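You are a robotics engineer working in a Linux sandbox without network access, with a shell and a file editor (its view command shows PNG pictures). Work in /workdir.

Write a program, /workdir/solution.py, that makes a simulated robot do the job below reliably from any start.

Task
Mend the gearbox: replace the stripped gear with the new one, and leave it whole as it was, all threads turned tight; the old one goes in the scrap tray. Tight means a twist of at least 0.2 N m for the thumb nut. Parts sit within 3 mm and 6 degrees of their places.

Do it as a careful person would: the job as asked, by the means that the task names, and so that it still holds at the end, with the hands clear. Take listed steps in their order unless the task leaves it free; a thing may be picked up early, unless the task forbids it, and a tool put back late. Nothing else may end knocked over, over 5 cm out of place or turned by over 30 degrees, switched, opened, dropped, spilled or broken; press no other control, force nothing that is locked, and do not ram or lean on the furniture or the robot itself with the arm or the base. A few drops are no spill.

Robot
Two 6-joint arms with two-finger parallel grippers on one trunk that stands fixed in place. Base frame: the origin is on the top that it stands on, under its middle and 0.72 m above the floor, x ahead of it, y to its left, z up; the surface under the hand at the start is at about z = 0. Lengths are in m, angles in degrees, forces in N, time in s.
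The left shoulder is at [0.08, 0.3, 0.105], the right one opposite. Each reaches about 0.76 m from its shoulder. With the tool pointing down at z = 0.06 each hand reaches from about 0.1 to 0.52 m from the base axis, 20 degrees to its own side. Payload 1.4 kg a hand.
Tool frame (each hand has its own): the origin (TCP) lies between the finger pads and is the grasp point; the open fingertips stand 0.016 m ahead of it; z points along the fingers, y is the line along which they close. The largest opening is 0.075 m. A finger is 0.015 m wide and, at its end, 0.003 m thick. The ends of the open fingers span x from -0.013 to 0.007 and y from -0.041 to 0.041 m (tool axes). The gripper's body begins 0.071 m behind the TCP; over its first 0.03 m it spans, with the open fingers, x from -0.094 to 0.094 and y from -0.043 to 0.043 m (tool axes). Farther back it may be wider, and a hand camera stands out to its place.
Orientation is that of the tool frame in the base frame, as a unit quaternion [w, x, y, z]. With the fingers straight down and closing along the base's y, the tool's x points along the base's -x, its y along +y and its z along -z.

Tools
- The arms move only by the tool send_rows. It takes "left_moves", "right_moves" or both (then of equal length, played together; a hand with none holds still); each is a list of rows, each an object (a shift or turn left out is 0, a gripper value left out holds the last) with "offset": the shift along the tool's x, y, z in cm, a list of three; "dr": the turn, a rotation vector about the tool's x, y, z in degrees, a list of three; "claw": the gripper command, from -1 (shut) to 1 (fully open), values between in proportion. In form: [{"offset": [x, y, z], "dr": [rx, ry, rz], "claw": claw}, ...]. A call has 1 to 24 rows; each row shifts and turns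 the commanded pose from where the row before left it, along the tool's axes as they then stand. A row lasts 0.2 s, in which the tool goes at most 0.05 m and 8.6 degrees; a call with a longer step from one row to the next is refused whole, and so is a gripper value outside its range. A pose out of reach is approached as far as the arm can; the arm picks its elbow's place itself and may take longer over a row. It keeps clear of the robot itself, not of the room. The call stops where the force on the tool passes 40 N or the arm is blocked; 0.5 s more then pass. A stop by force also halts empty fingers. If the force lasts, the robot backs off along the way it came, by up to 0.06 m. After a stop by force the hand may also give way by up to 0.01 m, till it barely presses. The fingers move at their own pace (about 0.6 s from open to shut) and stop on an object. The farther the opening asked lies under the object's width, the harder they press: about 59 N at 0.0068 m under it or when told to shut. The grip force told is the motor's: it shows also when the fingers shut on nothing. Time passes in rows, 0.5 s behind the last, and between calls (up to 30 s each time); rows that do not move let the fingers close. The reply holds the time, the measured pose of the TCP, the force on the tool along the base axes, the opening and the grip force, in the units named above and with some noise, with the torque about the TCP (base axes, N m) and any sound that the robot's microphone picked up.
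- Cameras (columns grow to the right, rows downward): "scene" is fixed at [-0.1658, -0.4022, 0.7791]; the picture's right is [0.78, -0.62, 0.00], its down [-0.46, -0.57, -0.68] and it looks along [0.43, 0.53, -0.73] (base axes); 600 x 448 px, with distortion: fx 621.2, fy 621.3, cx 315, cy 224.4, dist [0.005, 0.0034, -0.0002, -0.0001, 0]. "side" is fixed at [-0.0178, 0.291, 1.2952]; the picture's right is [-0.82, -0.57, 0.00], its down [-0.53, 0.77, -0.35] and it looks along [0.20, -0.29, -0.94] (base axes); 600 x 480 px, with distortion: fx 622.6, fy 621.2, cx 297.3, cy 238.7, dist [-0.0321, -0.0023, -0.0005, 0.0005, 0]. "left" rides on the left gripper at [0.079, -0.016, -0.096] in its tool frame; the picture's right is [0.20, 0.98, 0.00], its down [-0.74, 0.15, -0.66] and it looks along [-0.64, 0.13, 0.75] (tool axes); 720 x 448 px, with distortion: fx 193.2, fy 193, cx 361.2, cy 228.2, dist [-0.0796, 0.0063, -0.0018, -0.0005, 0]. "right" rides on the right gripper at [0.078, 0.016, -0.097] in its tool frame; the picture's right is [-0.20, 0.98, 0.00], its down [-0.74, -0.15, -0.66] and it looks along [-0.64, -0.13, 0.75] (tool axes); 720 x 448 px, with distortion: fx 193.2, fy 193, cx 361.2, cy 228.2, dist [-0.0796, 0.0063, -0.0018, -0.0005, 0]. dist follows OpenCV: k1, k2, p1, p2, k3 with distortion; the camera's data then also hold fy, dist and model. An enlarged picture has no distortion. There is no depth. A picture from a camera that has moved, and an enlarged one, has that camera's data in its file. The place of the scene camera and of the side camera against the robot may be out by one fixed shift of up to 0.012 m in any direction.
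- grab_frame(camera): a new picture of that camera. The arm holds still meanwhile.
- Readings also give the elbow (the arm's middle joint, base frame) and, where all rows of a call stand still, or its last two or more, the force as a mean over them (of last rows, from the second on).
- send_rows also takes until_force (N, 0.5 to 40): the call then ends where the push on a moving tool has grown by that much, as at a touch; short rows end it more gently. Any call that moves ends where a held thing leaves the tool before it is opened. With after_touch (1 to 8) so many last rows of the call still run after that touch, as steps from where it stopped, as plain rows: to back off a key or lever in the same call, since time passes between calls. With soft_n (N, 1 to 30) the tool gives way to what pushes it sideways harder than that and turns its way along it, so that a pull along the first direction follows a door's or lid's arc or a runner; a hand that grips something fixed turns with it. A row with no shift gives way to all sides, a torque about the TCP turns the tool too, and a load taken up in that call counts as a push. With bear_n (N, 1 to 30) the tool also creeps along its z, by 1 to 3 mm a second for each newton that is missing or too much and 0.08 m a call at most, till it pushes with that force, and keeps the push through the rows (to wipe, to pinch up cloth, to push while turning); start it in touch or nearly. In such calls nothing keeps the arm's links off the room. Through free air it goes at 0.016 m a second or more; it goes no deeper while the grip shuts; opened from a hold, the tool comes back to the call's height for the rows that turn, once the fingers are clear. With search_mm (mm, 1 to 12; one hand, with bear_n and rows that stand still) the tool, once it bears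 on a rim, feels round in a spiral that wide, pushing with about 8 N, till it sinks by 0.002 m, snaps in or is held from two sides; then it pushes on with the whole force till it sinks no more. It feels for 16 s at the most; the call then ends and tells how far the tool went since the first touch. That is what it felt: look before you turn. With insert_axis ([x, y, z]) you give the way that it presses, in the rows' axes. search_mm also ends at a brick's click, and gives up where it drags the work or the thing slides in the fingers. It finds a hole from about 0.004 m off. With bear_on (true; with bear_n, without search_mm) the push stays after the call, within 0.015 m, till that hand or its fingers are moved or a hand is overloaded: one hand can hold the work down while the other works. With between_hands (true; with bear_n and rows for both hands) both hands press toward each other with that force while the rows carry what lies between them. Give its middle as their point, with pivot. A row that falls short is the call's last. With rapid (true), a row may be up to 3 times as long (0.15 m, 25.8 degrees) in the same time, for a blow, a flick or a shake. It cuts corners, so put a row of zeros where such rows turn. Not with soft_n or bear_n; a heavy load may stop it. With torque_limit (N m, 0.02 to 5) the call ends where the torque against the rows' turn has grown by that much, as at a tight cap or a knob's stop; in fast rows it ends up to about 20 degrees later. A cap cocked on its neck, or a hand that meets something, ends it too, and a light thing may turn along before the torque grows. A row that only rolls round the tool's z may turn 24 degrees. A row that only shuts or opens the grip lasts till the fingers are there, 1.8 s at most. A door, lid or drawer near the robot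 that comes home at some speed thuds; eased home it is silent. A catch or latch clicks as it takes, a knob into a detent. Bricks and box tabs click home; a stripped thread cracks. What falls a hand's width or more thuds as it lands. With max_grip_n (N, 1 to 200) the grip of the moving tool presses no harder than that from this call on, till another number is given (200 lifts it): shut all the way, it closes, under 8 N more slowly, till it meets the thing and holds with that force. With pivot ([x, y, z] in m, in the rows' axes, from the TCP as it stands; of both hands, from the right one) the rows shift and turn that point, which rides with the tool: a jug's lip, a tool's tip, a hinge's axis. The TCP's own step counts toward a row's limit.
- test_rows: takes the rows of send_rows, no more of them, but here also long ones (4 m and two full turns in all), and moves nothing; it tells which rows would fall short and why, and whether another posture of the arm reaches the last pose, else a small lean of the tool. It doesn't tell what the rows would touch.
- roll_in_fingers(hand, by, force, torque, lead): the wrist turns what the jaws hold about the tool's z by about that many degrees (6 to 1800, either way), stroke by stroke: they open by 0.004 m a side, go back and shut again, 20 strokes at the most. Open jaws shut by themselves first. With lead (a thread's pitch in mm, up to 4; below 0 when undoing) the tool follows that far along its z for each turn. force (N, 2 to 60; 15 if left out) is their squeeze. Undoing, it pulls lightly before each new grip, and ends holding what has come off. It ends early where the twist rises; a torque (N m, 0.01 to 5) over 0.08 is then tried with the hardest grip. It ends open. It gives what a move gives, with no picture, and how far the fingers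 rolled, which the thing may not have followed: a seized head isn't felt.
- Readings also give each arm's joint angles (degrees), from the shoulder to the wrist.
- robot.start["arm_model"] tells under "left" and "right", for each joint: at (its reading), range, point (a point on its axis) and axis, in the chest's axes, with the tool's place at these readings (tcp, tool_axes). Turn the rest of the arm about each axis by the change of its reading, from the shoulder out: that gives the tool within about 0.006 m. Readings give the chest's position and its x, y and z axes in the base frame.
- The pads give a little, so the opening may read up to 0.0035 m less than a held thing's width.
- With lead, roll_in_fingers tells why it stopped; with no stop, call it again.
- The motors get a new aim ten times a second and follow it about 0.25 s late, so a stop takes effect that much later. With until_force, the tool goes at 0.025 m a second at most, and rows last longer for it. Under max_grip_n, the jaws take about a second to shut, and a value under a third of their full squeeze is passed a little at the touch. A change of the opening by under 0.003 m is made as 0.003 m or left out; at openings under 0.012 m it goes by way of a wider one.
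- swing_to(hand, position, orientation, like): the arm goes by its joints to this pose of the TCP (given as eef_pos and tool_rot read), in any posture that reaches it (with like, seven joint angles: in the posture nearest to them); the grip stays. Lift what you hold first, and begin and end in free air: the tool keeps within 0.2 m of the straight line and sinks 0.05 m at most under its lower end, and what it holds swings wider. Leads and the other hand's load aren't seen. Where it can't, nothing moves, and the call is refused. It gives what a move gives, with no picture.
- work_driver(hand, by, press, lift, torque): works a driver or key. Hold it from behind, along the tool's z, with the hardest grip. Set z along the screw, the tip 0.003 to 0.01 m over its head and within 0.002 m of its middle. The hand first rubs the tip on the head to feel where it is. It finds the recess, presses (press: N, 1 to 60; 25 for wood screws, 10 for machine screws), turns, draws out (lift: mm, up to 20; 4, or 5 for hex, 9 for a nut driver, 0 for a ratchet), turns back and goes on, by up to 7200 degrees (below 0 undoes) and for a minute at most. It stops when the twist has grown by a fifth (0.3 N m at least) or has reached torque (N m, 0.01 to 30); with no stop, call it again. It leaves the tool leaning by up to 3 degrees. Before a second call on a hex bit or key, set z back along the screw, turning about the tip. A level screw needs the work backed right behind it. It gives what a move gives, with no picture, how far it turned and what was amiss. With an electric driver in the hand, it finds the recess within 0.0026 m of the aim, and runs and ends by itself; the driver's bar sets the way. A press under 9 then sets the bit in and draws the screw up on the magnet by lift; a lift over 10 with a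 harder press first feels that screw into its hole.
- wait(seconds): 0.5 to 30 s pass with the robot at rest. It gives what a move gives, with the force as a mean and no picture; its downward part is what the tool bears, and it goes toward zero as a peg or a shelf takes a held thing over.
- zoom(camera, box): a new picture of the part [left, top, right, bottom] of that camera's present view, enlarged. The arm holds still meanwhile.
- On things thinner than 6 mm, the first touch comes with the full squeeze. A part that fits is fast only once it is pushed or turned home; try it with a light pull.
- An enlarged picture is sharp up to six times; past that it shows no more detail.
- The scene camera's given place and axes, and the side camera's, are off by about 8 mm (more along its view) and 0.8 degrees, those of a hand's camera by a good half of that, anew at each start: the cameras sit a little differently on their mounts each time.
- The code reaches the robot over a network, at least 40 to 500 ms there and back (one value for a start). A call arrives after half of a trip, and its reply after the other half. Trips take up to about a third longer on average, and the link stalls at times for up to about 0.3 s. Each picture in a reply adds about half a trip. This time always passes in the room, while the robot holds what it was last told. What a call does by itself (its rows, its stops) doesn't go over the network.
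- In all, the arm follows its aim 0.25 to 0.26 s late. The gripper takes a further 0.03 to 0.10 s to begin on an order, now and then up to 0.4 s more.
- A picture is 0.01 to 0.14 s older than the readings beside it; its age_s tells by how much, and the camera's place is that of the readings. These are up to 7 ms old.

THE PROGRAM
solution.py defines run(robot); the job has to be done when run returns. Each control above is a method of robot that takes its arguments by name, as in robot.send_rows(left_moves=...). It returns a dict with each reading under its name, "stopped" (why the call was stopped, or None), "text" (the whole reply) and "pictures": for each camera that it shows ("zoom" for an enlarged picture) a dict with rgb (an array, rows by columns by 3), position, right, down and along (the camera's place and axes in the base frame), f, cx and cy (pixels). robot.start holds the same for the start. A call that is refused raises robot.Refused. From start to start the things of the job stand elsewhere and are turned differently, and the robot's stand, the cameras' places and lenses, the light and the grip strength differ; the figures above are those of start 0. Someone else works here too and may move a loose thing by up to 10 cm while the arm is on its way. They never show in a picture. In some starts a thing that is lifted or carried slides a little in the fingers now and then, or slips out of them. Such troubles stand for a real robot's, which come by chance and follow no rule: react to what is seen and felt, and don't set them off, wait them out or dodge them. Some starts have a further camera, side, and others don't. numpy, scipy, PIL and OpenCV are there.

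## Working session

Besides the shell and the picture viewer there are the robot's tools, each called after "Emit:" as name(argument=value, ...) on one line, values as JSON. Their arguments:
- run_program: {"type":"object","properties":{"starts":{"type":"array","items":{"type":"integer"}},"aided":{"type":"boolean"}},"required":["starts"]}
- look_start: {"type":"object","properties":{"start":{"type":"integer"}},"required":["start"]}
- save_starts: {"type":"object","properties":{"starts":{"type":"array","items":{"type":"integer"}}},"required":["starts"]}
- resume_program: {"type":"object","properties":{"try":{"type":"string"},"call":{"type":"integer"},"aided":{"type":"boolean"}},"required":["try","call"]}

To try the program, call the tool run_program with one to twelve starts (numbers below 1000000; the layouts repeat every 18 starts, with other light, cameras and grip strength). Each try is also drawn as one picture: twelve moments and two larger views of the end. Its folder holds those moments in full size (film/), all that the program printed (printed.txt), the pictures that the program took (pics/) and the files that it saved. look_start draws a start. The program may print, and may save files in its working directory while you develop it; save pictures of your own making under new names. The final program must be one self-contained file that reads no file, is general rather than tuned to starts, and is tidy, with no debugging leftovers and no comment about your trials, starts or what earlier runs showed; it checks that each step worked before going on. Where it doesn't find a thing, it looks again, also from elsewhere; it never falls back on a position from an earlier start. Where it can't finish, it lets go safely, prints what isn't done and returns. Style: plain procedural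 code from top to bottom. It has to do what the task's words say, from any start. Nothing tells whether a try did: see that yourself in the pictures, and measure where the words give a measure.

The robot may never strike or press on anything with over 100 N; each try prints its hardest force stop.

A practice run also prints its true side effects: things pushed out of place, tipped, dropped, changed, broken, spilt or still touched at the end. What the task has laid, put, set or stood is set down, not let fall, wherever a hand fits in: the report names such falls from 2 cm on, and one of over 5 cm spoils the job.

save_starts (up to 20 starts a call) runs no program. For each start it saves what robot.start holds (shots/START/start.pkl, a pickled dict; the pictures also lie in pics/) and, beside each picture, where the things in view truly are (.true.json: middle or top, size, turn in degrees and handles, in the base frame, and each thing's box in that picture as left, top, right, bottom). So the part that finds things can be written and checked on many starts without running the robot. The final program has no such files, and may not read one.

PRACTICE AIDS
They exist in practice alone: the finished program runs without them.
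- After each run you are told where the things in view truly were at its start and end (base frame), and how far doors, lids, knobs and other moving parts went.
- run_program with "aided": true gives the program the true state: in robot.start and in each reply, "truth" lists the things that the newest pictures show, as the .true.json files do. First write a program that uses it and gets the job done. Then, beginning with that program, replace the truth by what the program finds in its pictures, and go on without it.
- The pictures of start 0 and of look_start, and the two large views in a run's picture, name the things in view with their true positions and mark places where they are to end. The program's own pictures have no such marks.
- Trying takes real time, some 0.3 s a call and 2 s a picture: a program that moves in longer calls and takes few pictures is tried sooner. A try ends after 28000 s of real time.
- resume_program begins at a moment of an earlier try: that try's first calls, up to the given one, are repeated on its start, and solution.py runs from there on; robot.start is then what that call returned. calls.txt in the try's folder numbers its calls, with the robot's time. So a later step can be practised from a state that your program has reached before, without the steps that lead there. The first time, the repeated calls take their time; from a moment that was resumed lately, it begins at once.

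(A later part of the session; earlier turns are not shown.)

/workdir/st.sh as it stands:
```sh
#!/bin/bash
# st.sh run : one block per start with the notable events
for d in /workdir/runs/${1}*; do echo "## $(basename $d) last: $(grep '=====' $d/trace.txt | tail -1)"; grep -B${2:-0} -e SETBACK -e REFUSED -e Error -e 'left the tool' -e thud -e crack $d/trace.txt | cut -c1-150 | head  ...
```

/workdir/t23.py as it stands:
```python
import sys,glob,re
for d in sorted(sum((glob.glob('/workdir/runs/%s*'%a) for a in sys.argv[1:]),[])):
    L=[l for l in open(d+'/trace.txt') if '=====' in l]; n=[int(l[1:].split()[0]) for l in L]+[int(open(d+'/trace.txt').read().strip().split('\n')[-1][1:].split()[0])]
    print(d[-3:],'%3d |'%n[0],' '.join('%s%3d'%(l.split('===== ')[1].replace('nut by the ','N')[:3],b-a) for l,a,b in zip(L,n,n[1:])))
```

View /workdir/runs/051_start280/film.png

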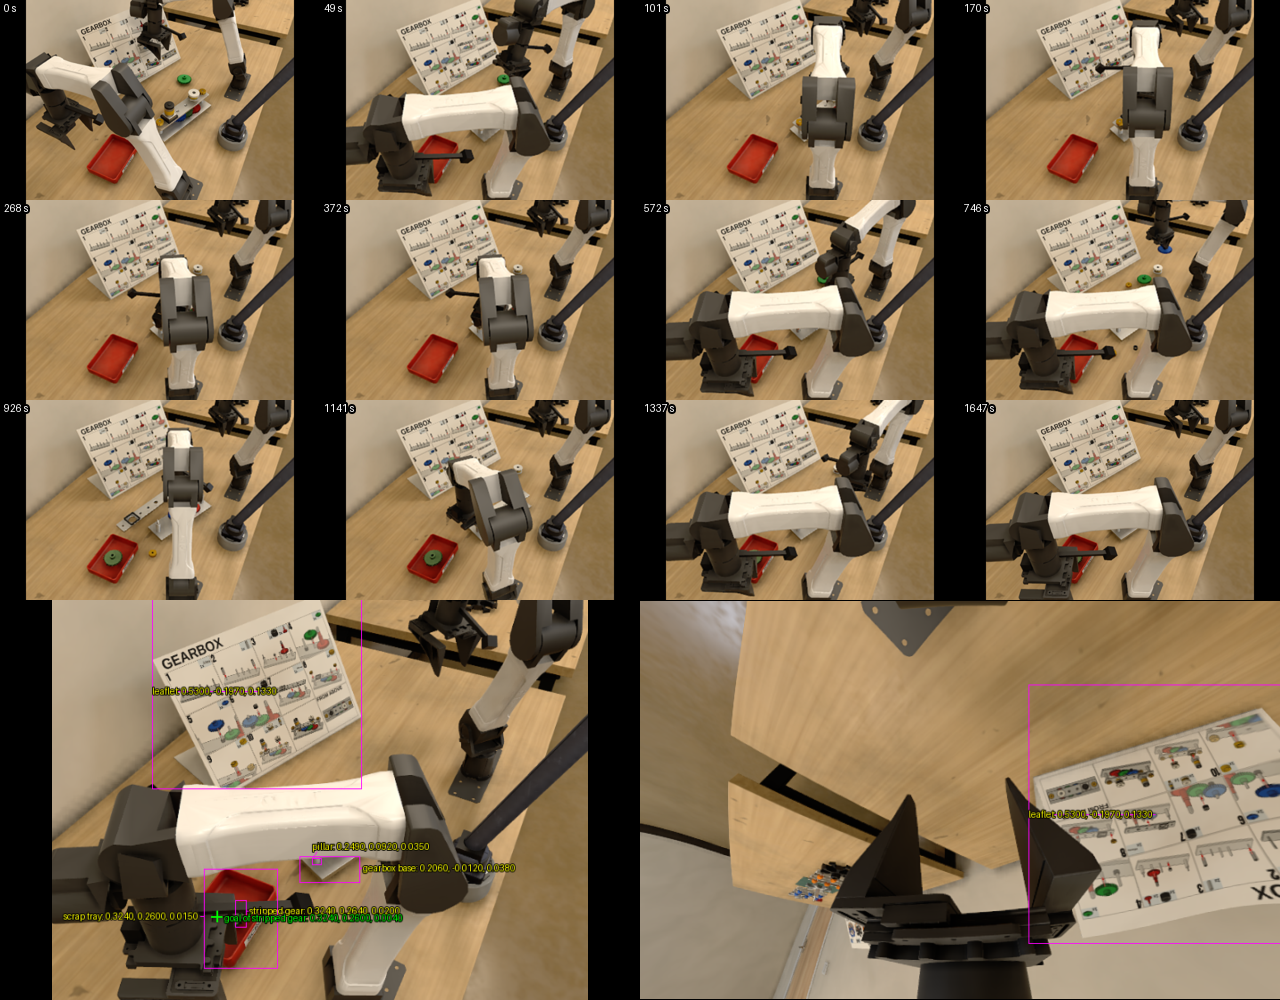

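```bash
cd /workdir; ./st.sh 051 0 12 | cut -c1-150 | grep -v -e '^--' -e 'send_rows'; python3 t23.py 051 2>&1 | tail -12; python3 t22.py 051 | cut -c1-200 | tail -20; cat runs/051_start280/printed.txt | cut -c1-300 | head
```

```text
## 051_start279 last: [898 1396s] ===== spool box
## 051_start280 last: [905 1557s] ===== spool box
## 051_start281 last: [1147 1857s] ===== spool box
## 051_start282 last: [956 1461s] ===== spool box
[404 684s] SETBACK the gearbox is not where it was
[555 883s] SETBACK the cover has left the fingers
## 051_start283 last: [1087 1589s] ===== spool box
## 051_start284 last: [1079 1511s] ===== spool box
## 051_start285 last: [892 1410s] ===== spool box
## 051_start286 last: [872 1371s] ===== spool box
279  54 | spo 24 mot 26 col 27 Nmo 91 Nsp 95 cov 27 spa 23 blu 26 str 34 new 39 blu 30 spa 31 cov 30 Nmo131 Nsp138 col 29 mot 43 spo 46
280  54 | spo 28 mot 27 col 28 Nmo 96 Nsp 95 cov 29 spa 25 blu 27 str 31 new 37 blu 29 spa 28 cov 33 Nmo124 Nsp141 col 31 mot 42 spo 46
281  57 | spo 24 mot 28 col 30 Nmo180 Nsp 93 cov 31 spa 29 blu 28 str 32 new 36 blu 43 spa 31 cov 39 Nmo234 Nsp149 col 40 mot 43 spo 42
282  54 | spo 28 mot 27 col 23 Nmo 97 Nsp 94 cov 25 spa 21 blu 27 str 57 new 34 blu 30 spa 26 cov 54 Nmo138 Nsp157 col 28 mot 36 spo 52
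283  57 | spo 24 mot 25 col 27 Nmo179 Nsp 95 cov 27 spa 24 blu 26 str 30 new 38 blu 35 spa 28 cov 32 Nmo246 Nsp128 col 30 mot 36 spo 43
284  54 | spo 25 mot 25 col 24 Nmo184 Nsp 99 cov 25 spa 24 blu 24 str 52 new 34 blu 32 spa 28 cov 31 Nmo209 Nsp144 col 27 mot 38 spo 41
285  57 | spo 24 mot 24 col 25 Nmo 92 Nsp106 cov 24 spa 23 blu 23 str 26 new 32 blu 29 spa 28 cov 32 Nmo133 Nsp135 col 32 mot 47 spo 41
286  57 | spo 26 mot 25 col 23 Nmo 94 Nsp 97 cov 24 spa 25 blu 24 str 29 new 37 blu 29 spa 29 cov 35 Nmo124 Nsp124 col 31 mot 39 spo 49
279 motor 2 0 17 14@0 16@3 17@5 27@8 24@10 30@13 36@15 44@18
279 spool -3 -1 -2 12 13@0 30@3 21@5 36@8 34@10 35@12 40@15
280 motor 1 6 25 27@0 28@2 38@5 40@7
280 spool 0 1 -3 4 7 18 27@0 31@3 34@5 39@7 42@10
281 motor -1 1 3 8 7 23 25@0 26@2 28@3 44@6 40@8
281 spool 3 7 19 20@0 19@3 18@4 33@6 32@9 27@12 36@14 48@17
282 motor -2 0 0 0 0 3 6 28 35@0 37@2 49@5
282 spool -2 -2 -2 0 13 4@0 10@3 26 26@18 39@21 54@23
283 motor 0 3 2 3 12 12@0 26@3 31@6 23@8 37@11 46@14
283 spool 0 1 3 -1 0 4 4 24 28@0 30@3 48@6
284 motor 3 3 -2 0 6 24 24@0 30@3 35@5 41@6 56@8
284 spool 0 6 0 3 4 17 21@0 28@3 27@6 39@8 38@11
285 motor 0 -4 0 3 5 23 32@0 31@2 31@5 38@8 40@10
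285 spool 3 -2 3 1 9 13 34@0 24@2 36@4 34@7 38@9
286 motor 1 -8 -1 4 7 16 16@0 26@2 32@5 34@7 49@10b-1
286 spool 19 18@0 24@2 23@4 32@4 35@7 41@10
The gearbox is mended, and the stripped gear lies in the scrap tray.
```

```bash
cd /workdir && cat final.py && python3 final.py && wc solution.py && sed -n 1,330p solution.py
```

```text
import glob,re,ast,sys
s=''.join(open(f).read() for f in sorted(glob.glob('/workdir/src/*.py')))
s=''.join(l for l in s.splitlines(True) if not re.match(r'\s*(say|note_examined)\(',l))
open(sys.argv[1] if len(sys.argv)>1 else '/workdir/solution.py','w').write(s)
tree=ast.parse(s)
for i,l in enumerate(s.split('\n'),1):
    if len(l)>120: print('long',i,len(l),l.strip()[:70])
loads={n.id for n in ast.walk(tree) if isinstance(n,ast.Name) and isinstance(n.ctx,ast.Load)}
defs=set()
for n in tree.body:
    if isinstance(n,(ast.FunctionDef,ast.ClassDef)): defs.add(n.name)
    elif isinstance(n,(ast.Import,ast.ImportFrom)): defs|={a.asname or a.name for a in n.names}
    else: defs|={m.id for m in ast.walk(n) if isinstance(m,ast.Name) and isinstance(m.ctx,ast.Store)}
print('unused globals',defs-loads-{'run'})
import builtins
for f in tree.body:
    if isinstance(f,ast.FunctionDef):
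        st={m.id for m in ast.walk(f) if isinstance(m,ast.Name) and isinstance(m.ctx,ast.Store)}|{a.arg for m in ast.walk(f) if isinstance(m,ast.arguments) for a in m.args+m.kwonlyargs+[x for x in (m.vararg,m.kwarg) if x]}
        st|={m.name for m in ast.walk(f) if isinstance(m,(ast.FunctionDef,ast.ExceptHandler)) and m is not f and m.name}
        ld={m.id for m in ast.walk(f) if isinstance(m,ast.Name) and isinstance(m.ctx,ast.Load)}
        if st-ld-{'_'}: print('unused in',f.name,st-ld-{'_'})
        if ld-st-defs-set(dir(builtins)): print('undefined in',f.name,ld-st-defs-set(dir(builtins)))
print(len(s.split('\n')),'lines')
unused globals set()
unused in match_look {'score'}
2384 lines
  2383  14456 111608 solution.py
"""Mends the winch gearbox: strips it down, swaps the green gear and builds it up again.

Every hand camera is first located against its own fingers. Edge models of the parts are then
fitted to its pictures, which gives the true place of the hand against the gearbox and of the
part in the hand. Model sizes are in mm, everything else is in m and radians.
"""
import itertools

import cv2
import numpy as np
from scipy.spatial import ConvexHull, cKDTree
from scipy.spatial.transform import Rotation

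MM = 0.001
DEG = np.pi / 180
HANDS = ('left', 'right')
JOINTS = [0, 1, 3, 4, 5, 6]
EYE = np.eye(4)


# ---------------------------------------------------------------- poses and arm kinematics

def turn(vector):
    return cv2.Rodrigues(np.array(vector, float))[0]


def pose(R, p):
    T = np.eye(4)
    T[:3, :3] = R
    T[:3, 3] = p
    return T


def shift(x=0., y=0., z=0., yaw=0.):
    return pose(turn([0, 0, yaw]), [x, y, z])


def inv(T):
    return pose(T[:3, :3].T, -T[:3, :3].T @ T[:3, 3])


def apply(T, points):
    return np.asarray(points) @ T[:3, :3].T + T[:3, 3]


def twist(v):
    return pose(turn(v[3:]), v[:3])


def untwist(T):
    return np.r_[T[:3, 3], Rotation.from_matrix(T[:3, :3]).as_rotvec()]


def yaw_of(T):
    return np.arctan2(T[1, 0] - T[0, 1], T[0, 0] + T[1, 1])


def tilt_of(T):
    return np.arccos(np.clip(T[2, 2], -1, 1))


def wrap(angle, period=2 * np.pi):
    return (angle + period / 2) % period - period / 2


def raised(T, height):
    return shift(z=height) @ T


def pointing_down(x, y, z, yaw=0., pitch=0.):
    """Tool pose; at yaw 0 the camera is on the robot's side, and pitch leans the fingers away from it."""
    return pose(turn([0, 0, yaw]) @ turn([0, np.pi - pitch, 0]), [x, y, z])


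def forward(arm, q):
    """Tool poses and Jacobians for rows of joint angles."""
    R = np.tile(np.eye(3), (len(q), 1, 1))
    p = np.zeros((len(q), 3))
    axes, points = [], []
    for i in range(6):
        axis, point = arm['axis'][i], arm['point'][i]
        K = np.cross(np.eye(3), axis)
        angle = (q[:, i] - arm['at'][i])[:, None, None]
        axes.append(R @ axis)
        points.append(R @ point + p)
        R = R @ (np.eye(3) + np.sin(angle) * K + (1 - np.cos(angle)) * (K @ K))
        p = points[-1] - R @ point
    T = np.tile(EYE, (len(q), 1, 1))
    T[:, :3, :3] = R @ arm['tool'][:3, :3]
    T[:, :3, 3] = R @ arm['tool'][:3, 3] + p
    axes, points = np.stack(axes, 2), np.stack(points, 2)
    return T, np.concatenate([np.cross(axes, T[:, :3, 3, None] - points, axis=1), axes], 1)


def tool_at(arm, q):
    return forward(arm, q[None])[0][0]


def pose_errors(goals, T):
    spin = Rotation.from_matrix(goals[:, :3, :3] @ T[:, :3, :3].transpose(0, 2, 1)).as_rotvec()
    return np.c_[goals[:, :3, 3] - T[:, :3, 3], spin]


def inverse(arm, goals, seed=None, margin=DEG):
    """True joint angles for tool poses. At a joint's end the orientation gives way, not the place."""
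    goals = np.asarray(goals)
    low = arm['range'][:, 0] + arm['offset'] + margin
    high = arm['range'][:, 1] + arm['offset'] - margin
    if seed is None:
        away = goals[:, :2, 3] - 0.044 * goals[:, :2, 0] - arm['point'][0, :2]
        bearing = np.arctan2(away[:, 1], away[:, 0])
        roll = wrap(np.arctan2(-goals[:, 0, 1], goals[:, 1, 1]) - bearing)
        seed = np.tile(np.array([0, 20, 90, 70, 90, 0]) * DEG, (len(goals), 1))
        seed[:, 0] = bearing * np.sign(arm['axis'][0, 2])
        seed[:, 5] = roll * np.sign(arm['axis'][5, 2])
    q = np.clip(np.broadcast_to(seed, (len(goals), 6)), low, high)
    weight = np.array([1, 1, 1, .02, .02, .02])
    for _ in range(25):
        T, J = forward(arm, q)
        error = pose_errors(goals, T) * weight
        J = J * weight[:, None]
        free = np.ones(q.shape, bool)
        for _ in range(2):
            A = J * free[:, None]
            At = A.transpose(0, 2, 1)
            step = np.linalg.solve(At @ A + 1e-6 * np.eye(6), At @ error[..., None])[..., 0]
            free &= ~((q <= low) & (step < 0) | (q >= high) & (step > 0))
        largest = np.abs(step).max(1, keepdims=True)
        q = np.clip(q + step * np.minimum(1, .3 / (largest + 1e-12)), low, high)
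        if largest.max() < 1e-5:
            break
    return q, pose_errors(goals, forward(arm, q)[0])


# ---------------------------------------------------------------- shapes
# A shape is a list of features: edges (points and directions), cylinder flanks and convex solids.

def circle(r, z, x=0., count=24, phase=0.):
    angle = phase + np.arange(count) * 2 * np.pi / count
    return np.c_[x + r * np.cos(angle), r * np.sin(angle), np.full(count, z)]


def line(corners, step=2., closed=False):
    corners = np.asarray(corners, float)
    if closed:
        corners = np.vstack([corners, corners[:1]])
    points, directions = [], []
    for a, b in zip(corners[:-1], corners[1:]):
        length = np.linalg.norm(b - a)
        count = max(1, round(length / step))
        points.append(a + (b - a) * ((np.arange(count) + .5) / count)[:, None])
        directions.append(np.tile((b - a) / length, (count, 1)))
    return {'points': np.vstack(points) * MM, 'directions': np.vstack(directions)}


def ring(r, z, x=0., count=48):
    points = circle(r, z, count=count)
    return {'points': (points + [x, 0, 0]) * MM, 'directions': np.cross([0, 0, 1], points) / r}


def frame(a, b, z, x=0., cut=0., step=2.):
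    edge = line([[a, b, z], [-a, b, z], [-a, -b, z], [a, -b, z]], step, True)
    keep = (np.abs(edge['points'][:, :2]) < np.array([a - cut, b - cut]) * MM).any(1)
    return {'points': edge['points'][keep] + [x * MM, 0, 0], 'directions': edge['directions'][keep]}


def flank(r, z0, z1, x=0.):
    return {'flank': np.array([r, z0, z1, x]) * MM}


def solid(corners):
    corners = np.asarray(corners, float) * MM
    return {'planes': np.unique(ConvexHull(corners).equations.round(7), axis=0), 'corners': corners}


def drum(r, z0, z1, x=0.):
    feature = solid(np.vstack([circle(r - .15, z0 + .15, x), circle(r - .15, z1 - .15, x)]))
    levels = np.linspace(z0, z1, 2 + int((z1 - z0) / 10))
    feature['skin'] = np.vstack([circle(r, z, x, int(6 + r)) for z in levels]) * MM
    return feature


def rim(r, *levels):
    """Outermost points that hide nothing, such as the tips of teeth."""
    return {'skin': np.vstack([circle(r, z, count=30) for z in levels]) * MM}


def slab(a, b, z0, z1, x=0.):
    feature = solid([[x + i * (a - .15), j * (b - .15), z]
                     for i in (-1, 1) for j in (-1, 1) for z in (z0 + .15, z1 - .15)])
    feature['skin'] = frame(a, b, z1, x, step=6.)['points']
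    return feature


def on_finger(side, opening, points):
    return [[x, side * (opening / 2 / MM + y), z] for x, y, z in points]


def finger_shape(opening):
    """The edges of the finger ends that the hand camera sees."""
    outline = (((-2.5, 0, 16), (5.5, 0, 16)), ((7, .5, 15.2), (7, 2.2, 15.2)), ((-5, 0, 14.3), (-25, 0, -7.5)),
               ((7, 2.95, 13.5), (7, 7.6, -12)), ((7.3, 9.3, -17), (7.7, 19.5, -41.7)))
    core = [(x, y, z) for z, back, thick in ((15, -3, 2), (-12, -28, 7)) for x in (back, 6.6) for y in (.3, thick)]
    shape = []
    for side in (-1, 1):
        shape += [line(on_finger(side, opening, edge), .5 if edge[0][2] > 15 else 1.5) for edge in outline]
        shape.append(solid(on_finger(side, opening, core)))
    return shape


FINGER = ((16, -4, 3), (-13, -31, 8), (-37, -56, 18), (-47, -95, 23), (-71, -95, 29))  # z, back and thickness
WRIST = [slab(30, 30, -206, -146, -62)]


def hand_shape(opening, grow=0.):
    """Solids of the fingers and of the gripper's body."""
    shape = [slab(52, 43, -116, -71, -42)]
    for side, levels in itertools.product((-1, 1), zip(FINGER, FINGER[1:])):
        corners = [(x, y, z + grow * (z > 0)) for z, back, thick in levels
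                   for x in (back - grow, 7.5 + grow) for y in (-grow, thick + grow)]
        shape.append(solid(on_finger(side, opening, corners)))
    return shape


def whole_hand(opening):
    return hand_shape(opening) + [drum(34, -230, -116, -44), slab(64, 36, -132, -86, 44)]


def lowest_of_hand(poses, opening):
    """How low the hand reaches at these poses, with a margin round all but the fingertips."""
    finger = [(x, y, z) for x, z, thick in ((7, 16, 3), (-4, 16, 3), (-97, -43, 27)) for y in (0, thick)]
    camera = [(x, y, z) for x, z in ((91, -85), (109, -103)) for y in (-36, 36)]
    corners = np.array(on_finger(1, opening, finger) + on_finger(-1, opening, finger) + camera) * MM
    return (poses[..., 2, :3] @ corners.T).min(-1) + poses[..., 2, 3]


# ---------------------------------------------------------------- the parts
# The gearbox's x axis runs from the motor to the spool; each part's origin is the middle of its foot.

X_NUT, X_MOTOR, X_BLUE, X_GREEN, X_RED = 112., -67., -24.5, 18., 60.5


def toothed(profile, count, z, step):
    """An outline that repeats a profile of (angle in degrees, radius) count times."""
    corners = [[r * np.cos(a), r * np.sin(a), z] for k in range(count)
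               for a, r in ((angle * DEG + 2 * np.pi * k / count, r) for angle, r in profile)]
    return line(corners, step, True)


BASE = [frame(129.6, 39.6, 14.3), slab(130, 40, 0, 14),
        ring(27.6, 23.1, X_RED, 72), drum(27.3, 14, 22.4, X_RED), flank(8.8, 26, 53, X_RED),
        drum(8.9, 22, 55, X_RED), drum(7.3, 55, 74.5, X_RED), drum(5.8, 75, 93, X_RED),
        ring(8, 24.2, X_BLUE, 24), drum(8, 14, 24, X_BLUE)]
for x_pin in (-X_NUT, X_NUT):
    BASE += [flank(8, 16, 54, x_pin), ring(7.9, 56.7, x_pin, 32), ring(4.2, 56.7, x_pin, 24),
             ring(2, 76.7, x_pin, 16), drum(7.9, 14, 56, x_pin), drum(2.7, 56, 76, x_pin)]
for x_pin in (X_BLUE, X_GREEN):
    BASE += [ring(3, 63.7, x_pin, 20), ring(4.1, 62.1, x_pin, 24), flank(4, 26, 60, x_pin),
             drum(4, 14, 62.4, x_pin)]
SHAFT_HEX = [line(circle(4.2, 94.5, count=6), 1., True), line(circle(6.3, 92, count=6), 1., True)]
SHAFT_HEX += [line([corner, corner + [0, 0, 14]], 1.5) for corner in circle(6.3, 77, count=6)]

COVER = [frame(127.8, 23.7, 7.4, cut=4.6), frame(127.9, 24.1, 0.9, cut=4.6), slab(128, 24, 0.4, 7.2),
         frame(23.5, 23.5, 14.1, X_MOTOR, 3), frame(23.4, 23.4, 7.4, X_MOTOR, 3),
         slab(22.6, 22.6, 7, 13.8, X_MOTOR), ring(8.7, 7.5, X_RED, 32),
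         ring(5.5, 7.5, X_BLUE, 24), ring(5.5, 7.5, X_GREEN, 24)]
SPOOL = [ring(21, 25.7, count=64), ring(21.1, 18.6), ring(21.1, 0.6), drum(21, 19, 25.4), drum(21, 0.5, 3.5),
         drum(17, 3.5, 19)]
SPOOL_HEX = [line(circle(6.8, 25.7, count=6), 1., True)]
MOTOR = [ring(16.6, 93.1), flank(17.1, 50, 91), ring(17.1, 85.8), ring(17.1, 75.1), ring(17.1, 57.4),
         drum(16.6, 47, 92.8), drum(17, 47, 92), slab(18.4, 18.4, 29.5, 46.3), drum(3, 11, 29), drum(12, 0, 11)]
MOTOR_BLOCK = [frame(18.8, 18.8, 46.3, cut=2, step=2.5), frame(18.6, 18.6, 29.5, cut=2, step=1.2)]
MOTOR_BLOCK += [line([[x, y, 31], [x, y, 45]], 1.2) for x in (-18.6, 18.6) for y in (-18.6, 18.6)]
COLLAR = [ring(11.9, 10), ring(11.8, 0.7), ring(8.4, 10.5), flank(11.8, 1.5, 9), drum(11.9, 0.8, 9.9)]
SPACER = [ring(8.1, 9.7), ring(8.1, 0.4), ring(5.3, 10.3, count=32), flank(8, 1.5, 9), drum(7.9, 0.7, 10.2)]
NUT = [ring(3.4, 14.5, count=24), drum(12.2, 4.4, 13.9), drum(7.9, .5, 4.4)]
NUT_LOBES = [toothed(((0, 13.6), (7, 12.4), (15.5, 12.4)), 16, 14.5, 1.2)]
GEAR = [ring(9, 30.8), ring(5.3, 31.4, count=32), flank(8.8, 21, 30), ring(27.6, 19.3, count=120),
        drum(8.9, 19, 30.8), drum(27.3, 10, 18.8), drum(9.4, .6, 10), rim(14, 0)]

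# What a part shows besides when it does not stand upright.
SPOOL_FALLEN = [ring(20.9, 3.3), flank(21, 19, 25.4), flank(21, .4, 3.2), flank(17.2, 5, 17),
                line(circle(6.6, .3, count=6), 1., True), line(circle(8, 0, count=6), 1., True)]
MOTOR_FALLEN = [flank(3, 12, 28), flank(13.7, 1, 10)]
NUT_FALLEN = [toothed(((0, 13.7), (9, 12.6), (13.5, 12.6)), 16, 4.4, 1.2), flank(13.1, 5.5, 13.5), flank(8, .5, 4),
              ring(8.1, 0, count=64), ring(3.3, .3, count=24), rim(13.5, 4.4, 14.4)]
GEAR_FALLEN = [ring(27.2, 10, count=120), ring(5.3, .6, count=32), rim(31.8, 10, 19),
               toothed(((0, 14.4), (6.6, 11.7), (7.6, 9.5), (22.4, 9.5), (23.4, 11.7)), 12, .6, 1.2)]
GEAR_FALLEN += [line([tip, tip + [0, 0, 7]], 1.2) for tip in circle(13.9, 2.5, count=12)]

TRAY = np.vstack([frame(75, 55, z, step=8.)['points'] for z in (10, 30)])
LEAFLET = np.array([[x, y, z] for z in np.linspace(0, .265, 19) for x in np.linspace(-.21, .21, 22)
                    for y in ([.4 * z, .193 - .33 * z] if abs(x) > .2 else [.4 * z])])


def part_kind(body, fallen, colours, seat, entry, width, tip, waist, height, girth=None, radius=None, weight=.3,
              detail=(), period=360, free=True):
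    """seat: x and z in the gearbox. entry: height of its foot when it comes clear of the gearbox.
    width and tip: its thickness and the fingertips' height where it is gripped standing; girth and waist: the
    same when it has fallen over. detail: edges that repeat every period degrees. free: any turn about z will do."""
    return {'body': body, 'fallen': fallen, 'detail': list(detail), 'period': period * DEG, 'free': free,
            'colours': colours, 'seat': shift(seat[0] * MM, 0, seat[1] * MM), 'entry': entry * MM,
            'width': width * MM, 'tip': tip * MM, 'girth': (girth or width) * MM, 'waist': np.array([0, 0, waist * MM]),
            'height': height * MM, 'radius': (radius or (girth or width) / 2) * MM, 'weight': weight}


def nut_kind(x):
    return part_kind(NUT, NUT_FALLEN, ['yellow'], (x, 63), entry=77, width=27.5, tip=4.5, waist=9, height=14,
                     weight=.4, detail=NUT_LOBES, period=22.5)


def gear_kind(colour, seat):
    return part_kind(GEAR, GEAR_FALLEN, [colour], seat, entry=64, width=18, tip=23, waist=14.5, height=31, girth=64,
                     period=30)


KINDS = {
    'spool': part_kind(SPOOL, SPOOL_FALLEN, ['grey', 'yellow'], (X_RED, 75), entry=94.5, width=42, tip=9, waist=19,
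                       height=26, detail=SPOOL_HEX, period=60, free=False),
    'motor': part_kind(MOTOR, MOTOR_FALLEN, ['black', 'yellow', 'grey'], (X_MOTOR, 34), entry=70, width=34, tip=58,
                       waist=66, height=96, radius=27, weight=2.6, detail=MOTOR_BLOCK, period=90, free=False),
    'collar': part_kind(COLLAR, [ring(8.4, -.3)], ['yellow'], (X_RED, 63), entry=94.5, width=24, tip=3, waist=5,
                        height=10, weight=.1),
    'nut by the motor': nut_kind(-X_NUT),
    'nut by the spool': nut_kind(X_NUT),
    'cover': part_kind(COVER, [], ['grey', 'black'], (0, 56), entry=94.5, width=48.6, tip=1, waist=4, height=14,
                       radius=130, weight=1.9, free=False),
    'spacer': part_kind(SPACER, [ring(5.3, -.2, count=32)], ['black'], (X_GREEN, 45), entry=64, width=15.8, tip=3.5,
                        waist=5, height=10, weight=0),
    'blue gear': gear_kind('blue', (X_BLUE, 24)),
```

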